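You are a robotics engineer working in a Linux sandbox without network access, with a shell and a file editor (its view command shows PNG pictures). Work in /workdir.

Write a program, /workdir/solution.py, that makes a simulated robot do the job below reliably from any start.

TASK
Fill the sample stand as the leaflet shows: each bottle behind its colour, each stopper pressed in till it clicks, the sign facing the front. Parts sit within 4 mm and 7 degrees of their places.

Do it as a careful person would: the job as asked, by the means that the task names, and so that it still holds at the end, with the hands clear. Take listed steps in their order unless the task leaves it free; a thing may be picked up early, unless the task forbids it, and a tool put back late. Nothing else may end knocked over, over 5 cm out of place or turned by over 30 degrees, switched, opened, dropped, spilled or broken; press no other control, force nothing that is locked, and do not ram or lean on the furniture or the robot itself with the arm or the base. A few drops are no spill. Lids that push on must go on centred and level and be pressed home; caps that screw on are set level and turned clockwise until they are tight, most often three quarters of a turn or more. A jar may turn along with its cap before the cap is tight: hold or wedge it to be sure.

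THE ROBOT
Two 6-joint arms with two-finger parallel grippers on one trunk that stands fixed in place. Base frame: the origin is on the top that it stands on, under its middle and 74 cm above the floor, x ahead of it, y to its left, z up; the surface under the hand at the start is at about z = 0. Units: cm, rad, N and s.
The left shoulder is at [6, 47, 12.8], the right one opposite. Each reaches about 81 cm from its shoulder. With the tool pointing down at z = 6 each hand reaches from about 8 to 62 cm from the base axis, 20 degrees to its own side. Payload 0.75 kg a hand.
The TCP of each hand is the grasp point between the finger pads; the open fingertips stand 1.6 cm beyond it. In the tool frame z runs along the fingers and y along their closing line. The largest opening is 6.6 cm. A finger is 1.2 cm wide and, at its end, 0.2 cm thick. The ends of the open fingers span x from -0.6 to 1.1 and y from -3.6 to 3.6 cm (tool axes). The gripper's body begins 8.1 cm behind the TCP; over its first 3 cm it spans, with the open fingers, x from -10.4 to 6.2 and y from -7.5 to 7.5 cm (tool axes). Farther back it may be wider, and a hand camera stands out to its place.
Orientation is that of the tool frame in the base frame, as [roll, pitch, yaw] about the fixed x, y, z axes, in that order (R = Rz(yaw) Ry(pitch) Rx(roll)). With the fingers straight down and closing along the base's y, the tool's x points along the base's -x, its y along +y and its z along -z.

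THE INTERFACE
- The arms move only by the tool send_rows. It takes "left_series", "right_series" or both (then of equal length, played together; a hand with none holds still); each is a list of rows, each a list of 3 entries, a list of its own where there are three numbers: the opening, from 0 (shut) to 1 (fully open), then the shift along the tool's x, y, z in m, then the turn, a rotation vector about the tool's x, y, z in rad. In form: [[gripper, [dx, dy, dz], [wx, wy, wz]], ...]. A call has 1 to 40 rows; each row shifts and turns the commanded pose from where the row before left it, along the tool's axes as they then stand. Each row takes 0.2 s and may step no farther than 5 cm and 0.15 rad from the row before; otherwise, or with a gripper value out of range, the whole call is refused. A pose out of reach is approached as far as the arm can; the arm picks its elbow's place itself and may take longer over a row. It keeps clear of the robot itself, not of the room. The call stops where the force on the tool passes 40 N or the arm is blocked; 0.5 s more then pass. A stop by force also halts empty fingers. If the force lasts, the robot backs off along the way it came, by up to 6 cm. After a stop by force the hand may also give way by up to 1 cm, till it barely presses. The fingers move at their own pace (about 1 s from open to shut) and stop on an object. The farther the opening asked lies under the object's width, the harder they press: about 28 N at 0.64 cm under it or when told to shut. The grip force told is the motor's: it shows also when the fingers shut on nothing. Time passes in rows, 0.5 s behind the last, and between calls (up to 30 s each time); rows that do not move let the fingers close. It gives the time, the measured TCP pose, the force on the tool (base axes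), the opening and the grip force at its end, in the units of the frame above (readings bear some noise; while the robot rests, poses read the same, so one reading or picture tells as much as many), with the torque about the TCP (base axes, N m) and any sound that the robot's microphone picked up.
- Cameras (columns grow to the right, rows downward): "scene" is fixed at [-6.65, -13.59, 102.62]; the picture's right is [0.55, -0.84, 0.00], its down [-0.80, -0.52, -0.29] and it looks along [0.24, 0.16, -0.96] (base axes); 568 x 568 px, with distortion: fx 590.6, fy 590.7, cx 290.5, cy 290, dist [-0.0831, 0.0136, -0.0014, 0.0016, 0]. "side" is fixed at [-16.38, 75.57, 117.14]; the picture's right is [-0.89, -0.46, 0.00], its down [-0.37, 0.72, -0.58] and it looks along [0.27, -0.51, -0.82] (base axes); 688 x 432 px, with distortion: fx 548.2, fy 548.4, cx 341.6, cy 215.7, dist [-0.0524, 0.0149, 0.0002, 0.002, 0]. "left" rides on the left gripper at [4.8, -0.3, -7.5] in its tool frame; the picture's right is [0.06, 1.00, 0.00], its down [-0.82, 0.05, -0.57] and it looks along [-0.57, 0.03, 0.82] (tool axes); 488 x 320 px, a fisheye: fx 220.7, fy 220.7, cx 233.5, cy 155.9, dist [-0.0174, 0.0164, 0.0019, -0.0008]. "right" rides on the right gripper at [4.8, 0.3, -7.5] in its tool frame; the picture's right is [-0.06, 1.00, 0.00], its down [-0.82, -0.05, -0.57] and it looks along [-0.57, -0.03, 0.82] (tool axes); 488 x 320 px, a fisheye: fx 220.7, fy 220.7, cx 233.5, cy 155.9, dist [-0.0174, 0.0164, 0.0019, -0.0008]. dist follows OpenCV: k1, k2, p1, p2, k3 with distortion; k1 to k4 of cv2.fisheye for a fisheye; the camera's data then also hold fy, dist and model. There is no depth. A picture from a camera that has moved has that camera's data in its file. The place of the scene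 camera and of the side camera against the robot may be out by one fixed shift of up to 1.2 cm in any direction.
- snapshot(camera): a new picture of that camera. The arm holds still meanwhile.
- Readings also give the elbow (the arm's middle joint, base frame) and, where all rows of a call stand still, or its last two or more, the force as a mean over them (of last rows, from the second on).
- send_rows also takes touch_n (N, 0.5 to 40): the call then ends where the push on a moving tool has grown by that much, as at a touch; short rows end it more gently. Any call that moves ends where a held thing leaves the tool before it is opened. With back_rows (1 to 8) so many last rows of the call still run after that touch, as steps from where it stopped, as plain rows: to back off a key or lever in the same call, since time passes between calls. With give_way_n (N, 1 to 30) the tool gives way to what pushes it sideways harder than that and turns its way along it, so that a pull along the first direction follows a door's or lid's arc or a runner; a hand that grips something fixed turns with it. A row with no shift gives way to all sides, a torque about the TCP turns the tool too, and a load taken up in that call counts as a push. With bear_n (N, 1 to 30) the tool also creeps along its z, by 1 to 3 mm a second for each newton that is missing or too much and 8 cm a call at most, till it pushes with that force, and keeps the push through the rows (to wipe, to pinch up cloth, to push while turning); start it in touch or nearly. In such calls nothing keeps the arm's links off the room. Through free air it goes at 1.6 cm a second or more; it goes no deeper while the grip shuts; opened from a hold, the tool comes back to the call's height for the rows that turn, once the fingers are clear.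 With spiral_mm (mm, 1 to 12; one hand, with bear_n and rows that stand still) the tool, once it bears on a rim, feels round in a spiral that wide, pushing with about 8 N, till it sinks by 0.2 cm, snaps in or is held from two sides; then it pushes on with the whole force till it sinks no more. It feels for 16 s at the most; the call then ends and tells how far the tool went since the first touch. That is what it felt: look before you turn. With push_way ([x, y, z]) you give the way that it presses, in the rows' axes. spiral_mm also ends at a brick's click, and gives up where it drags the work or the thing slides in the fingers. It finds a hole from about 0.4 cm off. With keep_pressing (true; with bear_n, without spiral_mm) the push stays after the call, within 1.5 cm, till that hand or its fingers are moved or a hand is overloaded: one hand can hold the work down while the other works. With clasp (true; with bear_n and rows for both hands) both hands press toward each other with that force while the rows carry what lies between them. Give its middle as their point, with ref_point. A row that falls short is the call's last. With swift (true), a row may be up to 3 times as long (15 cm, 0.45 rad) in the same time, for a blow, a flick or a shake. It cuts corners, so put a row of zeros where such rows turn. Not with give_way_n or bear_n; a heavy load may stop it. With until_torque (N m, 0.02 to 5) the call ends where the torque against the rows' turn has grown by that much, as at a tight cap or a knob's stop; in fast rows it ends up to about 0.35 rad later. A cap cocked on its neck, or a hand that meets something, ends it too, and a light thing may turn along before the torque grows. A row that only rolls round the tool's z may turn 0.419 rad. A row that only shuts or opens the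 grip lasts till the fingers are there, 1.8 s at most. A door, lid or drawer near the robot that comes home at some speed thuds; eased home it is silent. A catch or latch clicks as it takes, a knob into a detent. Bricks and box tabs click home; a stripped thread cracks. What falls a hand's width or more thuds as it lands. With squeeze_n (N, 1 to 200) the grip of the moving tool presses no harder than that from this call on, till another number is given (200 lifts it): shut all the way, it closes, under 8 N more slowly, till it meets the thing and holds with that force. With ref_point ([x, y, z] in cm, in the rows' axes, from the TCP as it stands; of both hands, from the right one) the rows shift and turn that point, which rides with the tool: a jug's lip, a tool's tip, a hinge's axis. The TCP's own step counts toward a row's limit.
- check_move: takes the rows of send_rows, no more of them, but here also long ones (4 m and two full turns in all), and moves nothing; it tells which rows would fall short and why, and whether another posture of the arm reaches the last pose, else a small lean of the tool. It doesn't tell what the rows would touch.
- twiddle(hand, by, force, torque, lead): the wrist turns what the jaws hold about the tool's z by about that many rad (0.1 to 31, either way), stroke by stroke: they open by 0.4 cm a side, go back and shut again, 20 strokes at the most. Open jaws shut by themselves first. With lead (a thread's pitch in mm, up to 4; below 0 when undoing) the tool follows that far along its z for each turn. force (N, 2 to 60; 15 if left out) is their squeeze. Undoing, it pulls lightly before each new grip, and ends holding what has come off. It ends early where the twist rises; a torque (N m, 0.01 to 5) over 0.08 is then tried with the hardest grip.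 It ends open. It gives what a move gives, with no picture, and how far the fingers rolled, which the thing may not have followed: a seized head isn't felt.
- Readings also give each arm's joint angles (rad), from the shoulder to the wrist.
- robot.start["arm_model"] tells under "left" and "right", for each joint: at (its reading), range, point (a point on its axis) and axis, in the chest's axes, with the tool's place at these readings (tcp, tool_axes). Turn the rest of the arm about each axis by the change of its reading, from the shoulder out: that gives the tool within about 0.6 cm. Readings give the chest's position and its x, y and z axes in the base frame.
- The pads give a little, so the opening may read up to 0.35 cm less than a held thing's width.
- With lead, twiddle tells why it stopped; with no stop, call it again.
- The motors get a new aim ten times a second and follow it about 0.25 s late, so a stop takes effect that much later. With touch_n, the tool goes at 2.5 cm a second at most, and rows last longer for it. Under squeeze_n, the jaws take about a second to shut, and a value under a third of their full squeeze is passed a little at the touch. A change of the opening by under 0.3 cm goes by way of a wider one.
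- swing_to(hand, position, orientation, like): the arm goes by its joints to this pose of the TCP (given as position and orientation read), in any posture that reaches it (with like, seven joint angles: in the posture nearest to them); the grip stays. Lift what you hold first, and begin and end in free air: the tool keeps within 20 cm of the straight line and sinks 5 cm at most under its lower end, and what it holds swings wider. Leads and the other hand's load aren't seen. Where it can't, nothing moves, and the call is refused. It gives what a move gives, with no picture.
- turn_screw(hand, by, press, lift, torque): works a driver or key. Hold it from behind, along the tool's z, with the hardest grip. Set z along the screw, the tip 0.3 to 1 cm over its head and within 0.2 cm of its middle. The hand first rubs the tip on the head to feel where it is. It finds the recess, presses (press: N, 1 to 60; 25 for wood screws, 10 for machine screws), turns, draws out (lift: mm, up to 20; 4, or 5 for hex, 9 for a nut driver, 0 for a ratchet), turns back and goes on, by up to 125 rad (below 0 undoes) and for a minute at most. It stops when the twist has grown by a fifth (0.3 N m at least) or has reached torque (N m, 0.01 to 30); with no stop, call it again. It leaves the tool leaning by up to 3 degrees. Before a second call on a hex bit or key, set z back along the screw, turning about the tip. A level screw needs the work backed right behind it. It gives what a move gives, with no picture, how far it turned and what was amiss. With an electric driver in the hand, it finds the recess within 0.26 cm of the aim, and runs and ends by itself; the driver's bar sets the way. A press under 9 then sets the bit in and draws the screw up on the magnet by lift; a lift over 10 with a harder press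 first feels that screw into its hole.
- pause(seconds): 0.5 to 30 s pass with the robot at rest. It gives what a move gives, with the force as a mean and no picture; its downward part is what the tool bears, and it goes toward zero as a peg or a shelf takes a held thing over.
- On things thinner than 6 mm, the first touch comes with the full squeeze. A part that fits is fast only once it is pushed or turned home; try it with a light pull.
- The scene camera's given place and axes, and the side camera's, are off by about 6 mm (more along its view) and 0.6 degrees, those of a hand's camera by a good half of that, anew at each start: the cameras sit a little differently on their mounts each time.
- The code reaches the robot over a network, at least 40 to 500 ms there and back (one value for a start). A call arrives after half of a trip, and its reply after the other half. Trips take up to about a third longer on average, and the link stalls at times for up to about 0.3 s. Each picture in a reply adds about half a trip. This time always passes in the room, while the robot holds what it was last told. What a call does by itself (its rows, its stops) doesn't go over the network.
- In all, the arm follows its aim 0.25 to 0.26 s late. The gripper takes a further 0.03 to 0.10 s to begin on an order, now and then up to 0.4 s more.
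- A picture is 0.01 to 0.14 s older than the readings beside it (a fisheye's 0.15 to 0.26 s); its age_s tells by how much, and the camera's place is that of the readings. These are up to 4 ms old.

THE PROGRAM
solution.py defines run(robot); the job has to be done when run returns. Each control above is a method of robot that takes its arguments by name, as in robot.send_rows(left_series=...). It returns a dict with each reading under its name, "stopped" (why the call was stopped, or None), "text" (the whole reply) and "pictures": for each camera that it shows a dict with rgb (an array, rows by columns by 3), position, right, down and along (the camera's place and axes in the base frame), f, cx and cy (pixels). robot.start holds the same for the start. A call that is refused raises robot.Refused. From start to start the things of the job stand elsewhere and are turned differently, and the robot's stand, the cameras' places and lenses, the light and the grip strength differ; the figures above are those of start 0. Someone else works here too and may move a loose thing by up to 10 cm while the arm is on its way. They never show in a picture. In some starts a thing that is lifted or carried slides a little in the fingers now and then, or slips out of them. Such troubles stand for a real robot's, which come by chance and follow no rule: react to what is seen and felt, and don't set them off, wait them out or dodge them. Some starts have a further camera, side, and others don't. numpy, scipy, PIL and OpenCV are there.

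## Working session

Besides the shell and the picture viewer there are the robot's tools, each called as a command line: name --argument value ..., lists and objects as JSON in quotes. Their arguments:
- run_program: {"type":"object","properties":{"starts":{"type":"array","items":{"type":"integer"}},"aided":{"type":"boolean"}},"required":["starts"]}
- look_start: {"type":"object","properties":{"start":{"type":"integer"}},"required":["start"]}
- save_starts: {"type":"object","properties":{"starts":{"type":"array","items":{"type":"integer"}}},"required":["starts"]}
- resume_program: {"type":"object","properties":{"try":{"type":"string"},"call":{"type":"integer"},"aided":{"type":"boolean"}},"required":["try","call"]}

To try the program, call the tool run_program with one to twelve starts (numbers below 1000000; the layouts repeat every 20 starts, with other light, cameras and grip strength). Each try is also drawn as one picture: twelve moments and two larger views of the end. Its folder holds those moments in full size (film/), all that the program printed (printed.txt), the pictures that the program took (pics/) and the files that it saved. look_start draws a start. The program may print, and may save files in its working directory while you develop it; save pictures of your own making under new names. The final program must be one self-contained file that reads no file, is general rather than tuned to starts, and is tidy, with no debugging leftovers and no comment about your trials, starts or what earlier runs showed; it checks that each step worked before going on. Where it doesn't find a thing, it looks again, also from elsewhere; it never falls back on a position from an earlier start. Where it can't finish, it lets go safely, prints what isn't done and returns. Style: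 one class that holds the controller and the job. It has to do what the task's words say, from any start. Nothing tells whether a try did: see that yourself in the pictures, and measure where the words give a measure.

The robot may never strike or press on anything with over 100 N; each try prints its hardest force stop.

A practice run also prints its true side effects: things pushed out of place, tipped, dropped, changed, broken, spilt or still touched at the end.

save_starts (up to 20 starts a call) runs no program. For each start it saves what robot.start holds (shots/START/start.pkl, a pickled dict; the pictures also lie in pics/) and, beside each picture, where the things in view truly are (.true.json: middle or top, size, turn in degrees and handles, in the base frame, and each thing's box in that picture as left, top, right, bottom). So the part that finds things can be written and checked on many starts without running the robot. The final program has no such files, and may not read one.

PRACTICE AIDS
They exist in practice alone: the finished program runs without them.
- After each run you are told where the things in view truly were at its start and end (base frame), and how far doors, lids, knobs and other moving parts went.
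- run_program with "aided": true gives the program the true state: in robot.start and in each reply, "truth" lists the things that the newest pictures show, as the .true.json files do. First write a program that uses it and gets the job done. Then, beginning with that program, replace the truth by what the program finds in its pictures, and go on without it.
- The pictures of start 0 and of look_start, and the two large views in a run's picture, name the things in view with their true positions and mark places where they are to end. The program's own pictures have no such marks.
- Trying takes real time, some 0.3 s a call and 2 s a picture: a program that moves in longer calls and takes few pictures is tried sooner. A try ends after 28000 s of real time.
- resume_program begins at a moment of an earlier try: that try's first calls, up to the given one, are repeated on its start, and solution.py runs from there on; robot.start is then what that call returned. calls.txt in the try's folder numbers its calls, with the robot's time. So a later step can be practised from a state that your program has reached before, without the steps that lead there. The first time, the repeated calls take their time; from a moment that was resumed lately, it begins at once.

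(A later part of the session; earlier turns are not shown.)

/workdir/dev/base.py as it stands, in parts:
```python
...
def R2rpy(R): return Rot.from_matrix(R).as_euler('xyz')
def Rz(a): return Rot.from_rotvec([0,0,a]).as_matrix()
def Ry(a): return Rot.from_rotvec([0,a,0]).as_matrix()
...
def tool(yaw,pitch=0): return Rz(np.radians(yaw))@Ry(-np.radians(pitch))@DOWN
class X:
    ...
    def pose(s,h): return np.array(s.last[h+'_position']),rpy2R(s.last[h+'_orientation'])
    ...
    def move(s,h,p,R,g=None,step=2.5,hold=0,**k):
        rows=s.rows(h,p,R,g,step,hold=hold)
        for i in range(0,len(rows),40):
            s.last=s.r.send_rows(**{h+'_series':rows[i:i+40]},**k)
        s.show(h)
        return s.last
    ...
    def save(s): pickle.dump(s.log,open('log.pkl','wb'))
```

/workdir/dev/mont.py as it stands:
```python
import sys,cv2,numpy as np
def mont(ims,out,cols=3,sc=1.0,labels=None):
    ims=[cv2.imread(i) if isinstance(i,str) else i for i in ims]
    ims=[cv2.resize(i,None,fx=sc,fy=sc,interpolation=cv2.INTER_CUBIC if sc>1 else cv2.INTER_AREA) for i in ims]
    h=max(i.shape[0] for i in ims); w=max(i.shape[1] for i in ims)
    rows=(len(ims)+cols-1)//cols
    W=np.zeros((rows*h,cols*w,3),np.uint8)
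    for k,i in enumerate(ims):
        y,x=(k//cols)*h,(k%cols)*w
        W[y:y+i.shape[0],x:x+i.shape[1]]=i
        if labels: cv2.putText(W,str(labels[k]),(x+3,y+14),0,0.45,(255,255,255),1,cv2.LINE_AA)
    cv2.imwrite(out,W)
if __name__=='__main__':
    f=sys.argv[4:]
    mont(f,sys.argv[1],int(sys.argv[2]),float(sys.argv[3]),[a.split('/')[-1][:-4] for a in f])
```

View /workdir/v/a.png

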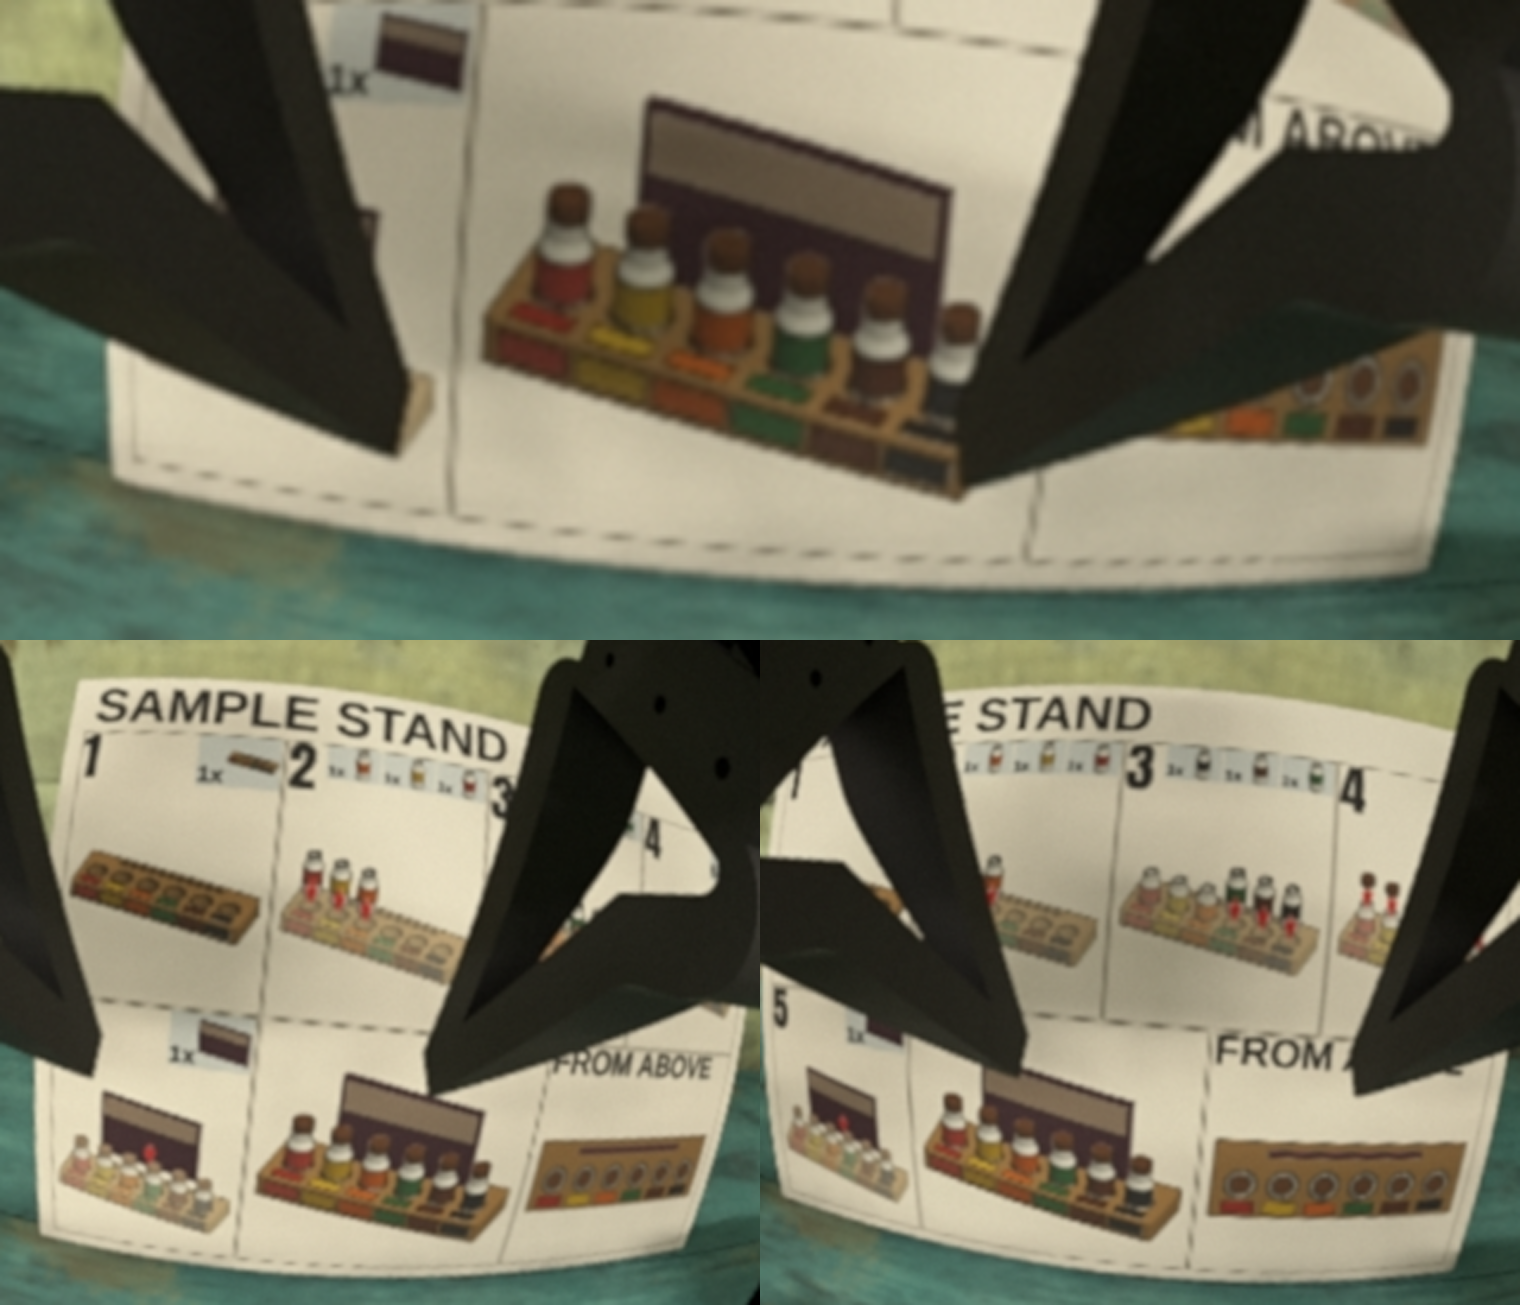

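View /workdir/runs/002_start0/film.png

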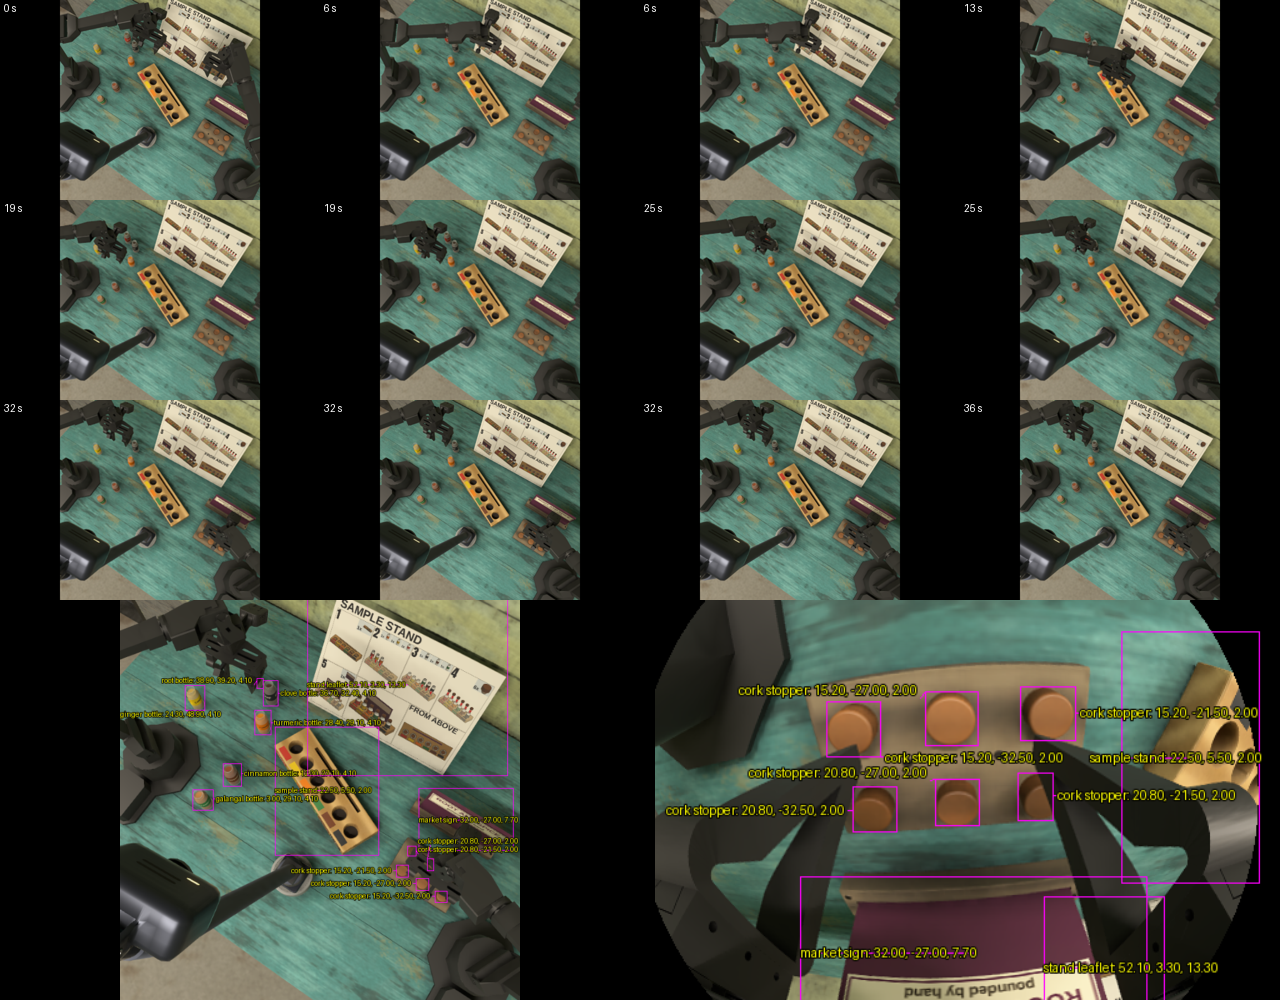

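```bash
cd /workdir; cat > dev/k0.py <<'EOF'
import pickle,numpy as np,json,glob
from scipy.spatial.transform import Rotation as Rot
np.set_printoptions(precision=3,suppress=True,linewidth=150)
def zero(m):
    P=np.array(m['point']);A=np.array(m['axis']);t=np.array(m['tcp']);T=np.array(m['tool_axes']).T
    for j in range(7):
        if j==2: continue
        R=Rot.from_rotvec(-A[j]/np.linalg.norm(A[j])*m['at'][j]).as_matrix();o=P[j].copy()
        P[j+1:]=(P[j+1:]-o)@R.T+o;A[j+1:]=A[j+1:]@R.T;t=R@(t-o)+o;T=R@T
    return P,A,t,T
for s in (0,7):
    st=pickle.load(open(f'shots/{s}/start.pkl','rb'))
    for h in('left','right'):
        P,A,t,T=zero(st['arm_model'][h]); print(h);print(np.c_[P,A]);print(t,T.T.ravel())
for s in range(20):
    T={}
    for f in glob.glob(f'shots/{s}/pics/*.true.json'):
        for t in json.load(open(f))['things']: T[t['name']]=t
    c=np.array(T['sample stand']['centre'][:2]);a=np.radians(T['sample stand']['yaw']);u=np.array([np.cos(a),np.sin(a)]);v=np.array([-u[1],u[0]])
    H=c+np.outer((np.arange(6)-2.5)*5,u)
    L=np.array([6,47]);R=np.array([6,-47])
    print(s,int(T['sample stand']['yaw']),'L',np.linalg.norm(H-L,axis=1).round(),'R',np.linalg.norm(H-R,axis=1).round(),'slot L,R',np.linalg.norm(c+3.2*v-L).round(),np.linalg.norm(c+3.2*v-R).round())
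EOF
python3 dev/k0.py
```

```text
left
[[ 6.    47.    -4.8    0.     0.    -1.   ]
 [ 6.    47.     0.    -0.     1.     0.   ]
 [ 6.    47.     0.     0.     0.     0.   ]
 [11.95  46.998 30.009 -0.     1.    -0.   ]
 [11.953 46.996 50.009  0.    -0.    -1.   ]
 [11.954 46.998 60.012  0.     1.    -0.   ]
 [11.955 46.999 70.485 -0.    -0.    -1.   ]]
[11.951 47.006 79.987] [ 1.    -0.001  0.001  0.001  1.    -0.    -0.001  0.     1.   ]
right
[[  6.    -47.     -4.8     0.      0.      1.   ]
 [  6.    -47.      0.     -0.      1.      0.   ]
 [  6.    -47.      0.      0.      0.      0.   ]
 [ 11.958 -46.996  30.005  -0.      1.      0.   ]
 [ 11.956 -47.001  50.002   0.     -0.      1.   ]
 [ 11.966 -47.001  60.002  -0.      1.      0.   ]
 [ 11.97  -46.999  70.475   0.      0.      1.   ]]
[ 11.959 -46.998  79.977] [ 1.     0.001  0.001 -0.001  1.     0.    -0.001  0.     1.   ]
left
[[ 6.    47.    -4.8    0.     0.    -1.   ]
 [ 6.    47.     0.     0.     1.     0.   ]
 [ 6.    47.     0.     0.     0.     0.   ]
 [11.95  47.002 30.     0.     1.    -0.   ]
 [11.949 46.994 50.003 -0.    -0.    -1.   ]
 [11.942 46.999 60.001  0.     1.    -0.   ]
 [11.935 47.006 70.473  0.    -0.    -1.   ]]
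[11.932 46.998 79.974] [ 1.    -0.001  0.001  0.001  1.    -0.    -0.001  0.     1.   ]
right
[[  6.    -47.     -4.8     0.      0.      1.   ]
 [  6.    -47.     -0.      0.      1.      0.   ]
 [  6.    -47.     -0.      0.      0.      0.   ]
 [ 11.959 -47.     30.003   0.      1.     -0.   ]
 [ 11.958 -47.004  50.001   0.      0.      1.   ]
 [ 11.956 -47.001  59.998   0.      1.      0.   ]
 [ 11.95  -47.001  70.47   -0.     -0.      1.   ]]
[ 11.949 -47.003  79.972] [ 1.     0.001  0.001 -0.001  1.     0.    -0.001 -0.     1.   ]
0 -115 L [37. 40. 43. 46. 50. 54.] R [67. 62. 58. 53. 48. 43.] slot L,R 47.0 55.0
1 -96 L [42. 46. 50. 54. 58. 62.] R [65. 61. 56. 51. 47. 42.] slot L,R 53.0 55.0
2 -5 L [46. 48. 50. 53. 56. 59.] R [50. 51. 52. 54. 56. 59.] slot L,R 49.0 56.0
3 130 L [63. 58. 53. 49. 44. 39.] R [52. 53. 54. 56. 59. 61.] slot L,R 52.0 52.0
4 48 L [62. 60. 58. 57. 56. 55.] R [43. 48. 53. 58. 63. 68.] slot L,R 54.0 56.0
5 -4 L [41. 43. 45. 48. 51. 54.] R [56. 56. 58. 59. 61. 63.] slot L,R 44.0 61.0
6 48 L [57. 55. 53. 52. 51. 50.] R [44. 49. 54. 59. 64. 69.] slot L,R 49.0 57.0
7 -86 L [29. 33. 37. 42. 46. 51.] R [76. 71. 67. 62. 58. 53.] slot L,R 41.0 66.0
8 -97 L [36. 40. 44. 48. 52. 57.] R [69. 64. 59. 54. 49. 44.] slot L,R 48.0 57.0
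9 144 L [75. 70. 66. 62. 57. 53.] R [45. 44. 43. 43. 44. 45.] slot L,R 65.0 40.0
10 19 L [36. 37. 38. 40. 43. 46.] R [62. 65. 68. 71. 75. 78.] slot L,R 36.0 72.0
11 -147 L [51. 50. 50. 51. 52. 53.] R [66. 62. 57. 53. 49. 45.] slot L,R 54.0 54.0
12 24 L [48. 48. 49. 50. 51. 53.] R [53. 56. 60. 64. 68. 72.] slot L,R 46.0 64.0
13 -96 L [43. 47. 51. 56. 60. 65.] R [62. 57. 52. 47. 43. 38.] slot L,R 55.0 51.0
14 -105 L [41. 43. 46. 49. 52. 56.] R [76. 71. 66. 61. 56. 51.] slot L,R 50.0 64.0
15 -133 L [39. 38. 38. 39. 40. 42.] R [80. 75. 71. 66. 62. 57.] slot L,R 41.0 67.0
16 -85 L [42. 47. 51. 56. 61. 65.] R [63. 59. 55. 50. 46. 43.] slot L,R 55.0 54.0
17 -111 L [46. 48. 51. 53. 56. 60.] R [72. 67. 62. 57. 52. 47.] slot L,R 55.0 60.0
18 89 L [55. 50. 46. 41. 37. 33.] R [47. 52. 57. 61. 66. 71.] slot L,R 42.0 58.0
19 -99 L [43. 47. 51. 56. 60. 65.] R [60. 55. 50. 45. 40. 35.] slot L,R 55.0 48.0
```

```bash
cd /workdir
cat > dev/kin.py <<'EOF'
SH={'left':np.array([6,47,12.8]),'right':np.array([6,-47,12.8])}
SG={'left':-1,'right':1}
LO=np.array([-3.054,-1.815,0.035,-3.054,-1.83,-3.054]);HI=np.array([3.054,1.222,3.107,3.054,2.199,3.054])
def fk(h,q):
    s=SG[h];R=Rz(s*q[0])@Ry(q[1]);e=SH[h]+R@[5.955,0,30];R=R@Ry(q[2]);w=e+R@[0,0,30.]
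    R=R@Rz(s*q[3])@Ry(q[4])@Rz(s*q[5]);return w+R@[0,0,19.97],R,e,w
def ik(h,p,R):
    s=SG[h];w=p-19.97*R[:,2]-SH[h];a=np.arctan2(w[1],w[0]);r=np.hypot(w[0],w[1]);d=np.hypot(r,w[2])
    L=np.hypot(5.955,30);b=np.arctan2(5.955,30)
    c=(d*d-L*L-900)/(60*L)
    if abs(c)>=1: return None
    g=np.arccos(c);q2=np.arctan2(r,w[2])-np.arctan2(30*np.sin(g),L+30*c)-b;q3=g+b
    M=(Rz(a)@Ry(q2+q3)).T@R
    q5=np.arccos(np.clip(M[2,2],-1,1));q4=np.arctan2(M[1,2],M[0,2]);q6=np.arctan2(M[2,1],-M[2,0])
    return np.array([s*a,q2,q3,s*q4,q5,s*q6])
EOF
cat > dev/e2.py <<'EOF'
def run(robot):
    x=X(robot); rng=np.random.default_rng(1)
    T={t['name']:t for t in robot.start['truth']}
    c=np.array(T['sample stand']['centre'][:2]);a=np.radians(T['sample stand']['yaw']);u=np.array([np.cos(a),np.sin(a)])
    lf=T['stand leaflet'];la=np.radians(lf['yaw']+90);ln=np.array([np.cos(la),np.sin(la)]);l0=np.array(lf['centre'][:2])-9.65*ln
    G=np.array([[i,j,k] for i in(-12,6.5) for j in (-7.5,7.5) for k in(-8,-14)]+[[0,0,2.]])
    def ok(h,p,R):
        q=ik(h,p,R)
        if q is None or np.any(q<LO+0.15) or np.any(q>HI-0.3) or q[2]<0.55 or q[4]<0.3: return False
        P=p+G@R.T
        if np.any(((P[:,:2]-l0)@ln>P[:,2]*0.45-2.5)&(P[:,2]<30)): return False
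        if P[:-1,2].min()<18 or np.hypot(P[:,0],P[:,1]).min()<10 or P[:,0].min()<4: return False
        return True
    park={'left':[26,52,30],'right':[26,-52,30]}
    def sync(h):
        p,R=x.pose(h)
        if np.linalg.norm(p-x.cmd[h][0])>1.3: x.cmd[h]=(p,R); print('RESYNC')
    def rec(h,tag=''):
        r=x.r.snapshot(camera=h); x.log.append(dict(h=h,tag=tag,pic=r['pictures'][h],rd={k:v for k,v in x.last.items() if k!='pictures'},cmd=x.cmd[h]))
    for h in park:
        p,R=x.cmd[h]; x.move(h,[p[0]-3,p[1],28],tool(0)); x.move(h,park[h],tool(0)); sync(h)
    x.log.append(dict(h='scene',pic=robot.snapshot(camera='scene')['pictures']['scene'],rd=x.last))
    for h in park:
        for g in (0.75,0.52,0.4,0.12,0,1):
            x.move(h,*x.cmd[h],g=g,hold=3); rec(h,'grip')
        x.move(h,[28,SH[h][1]*0.4,28],tool(0)); sync(h); rec(h,'side')
        n=0
        while n<22:
            t=c+u*rng.uniform(-13,13); d=t-SH[h][:2]; az=np.degrees(np.arctan2(d[1],d[0]))
            pitch=rng.choice([0,0,15,30]); yaw=az+rng.uniform(-110,110)*(1 if pitch==0 else 0.4)
            R=tool(yaw,pitch); p=np.r_[t,rng.uniform(13,24)]
            p[:2]+=-R[:2,0]*rng.uniform(0,3)
            p0,R0=x.cmd[h]; w=Rot.from_matrix(R0.T@R).as_rotvec()
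            if n==0: p[2]=24
            if np.linalg.norm(w)>2.2 or not all(ok(h,p0+(p-p0)*f,R0@Rot.from_rotvec(w*f).as_matrix()) for f in np.linspace(0.1,1,10)): continue
            x.move(h,p,R,hold=2); sync(h); rec(h,'stand'); n+=1
        p,R=x.cmd[h]; x.move(h,[min(p[0],28),p[1],25],R); sync(h); x.move(h,[26,SH[h][1]*0.4,28],tool(0)); sync(h);x.move(h,park[h],tool(0)); sync(h)
    x.save()
EOF
cat dev/base.py dev/kin.py dev/e2.py > solution.py; python3 -c "
exec(open('solution.py').read())
st=pickle.load(open('shots/3/start.pkl','rb'))
for h in SH:
    q=np.delete(st[h+'_joint angles'],2);p,R,e,w=fk(h,q);print(p,st[h+'_position'],R2rpy(R),st[h+'_orientation'],ik(h,p,R),q)
"
```

```text
[32.67778926 13.24333139 22.300703  ] [32.71, 13.24, 22.29] [ 3.12488945 -0.01339008  3.13470449] [3.124, -0.013, 3.136] [9.02000000e-01 2.62000000e-01 1.24100000e+00 1.34563033e-17
 1.66000000e+00 8.95000000e-01] [0.902 0.262 1.241 0.    1.66  0.895]
[ 33.36648346 -10.84558029  22.31707135] [33.42, -10.86, 22.27] [-3.12510523 -0.01530401 -3.13046946] [-3.126, -0.016, -3.133] [0.922 0.354 1.103 0.002 1.707 0.911] [0.922 0.354 1.103 0.002 1.707 0.911]
```

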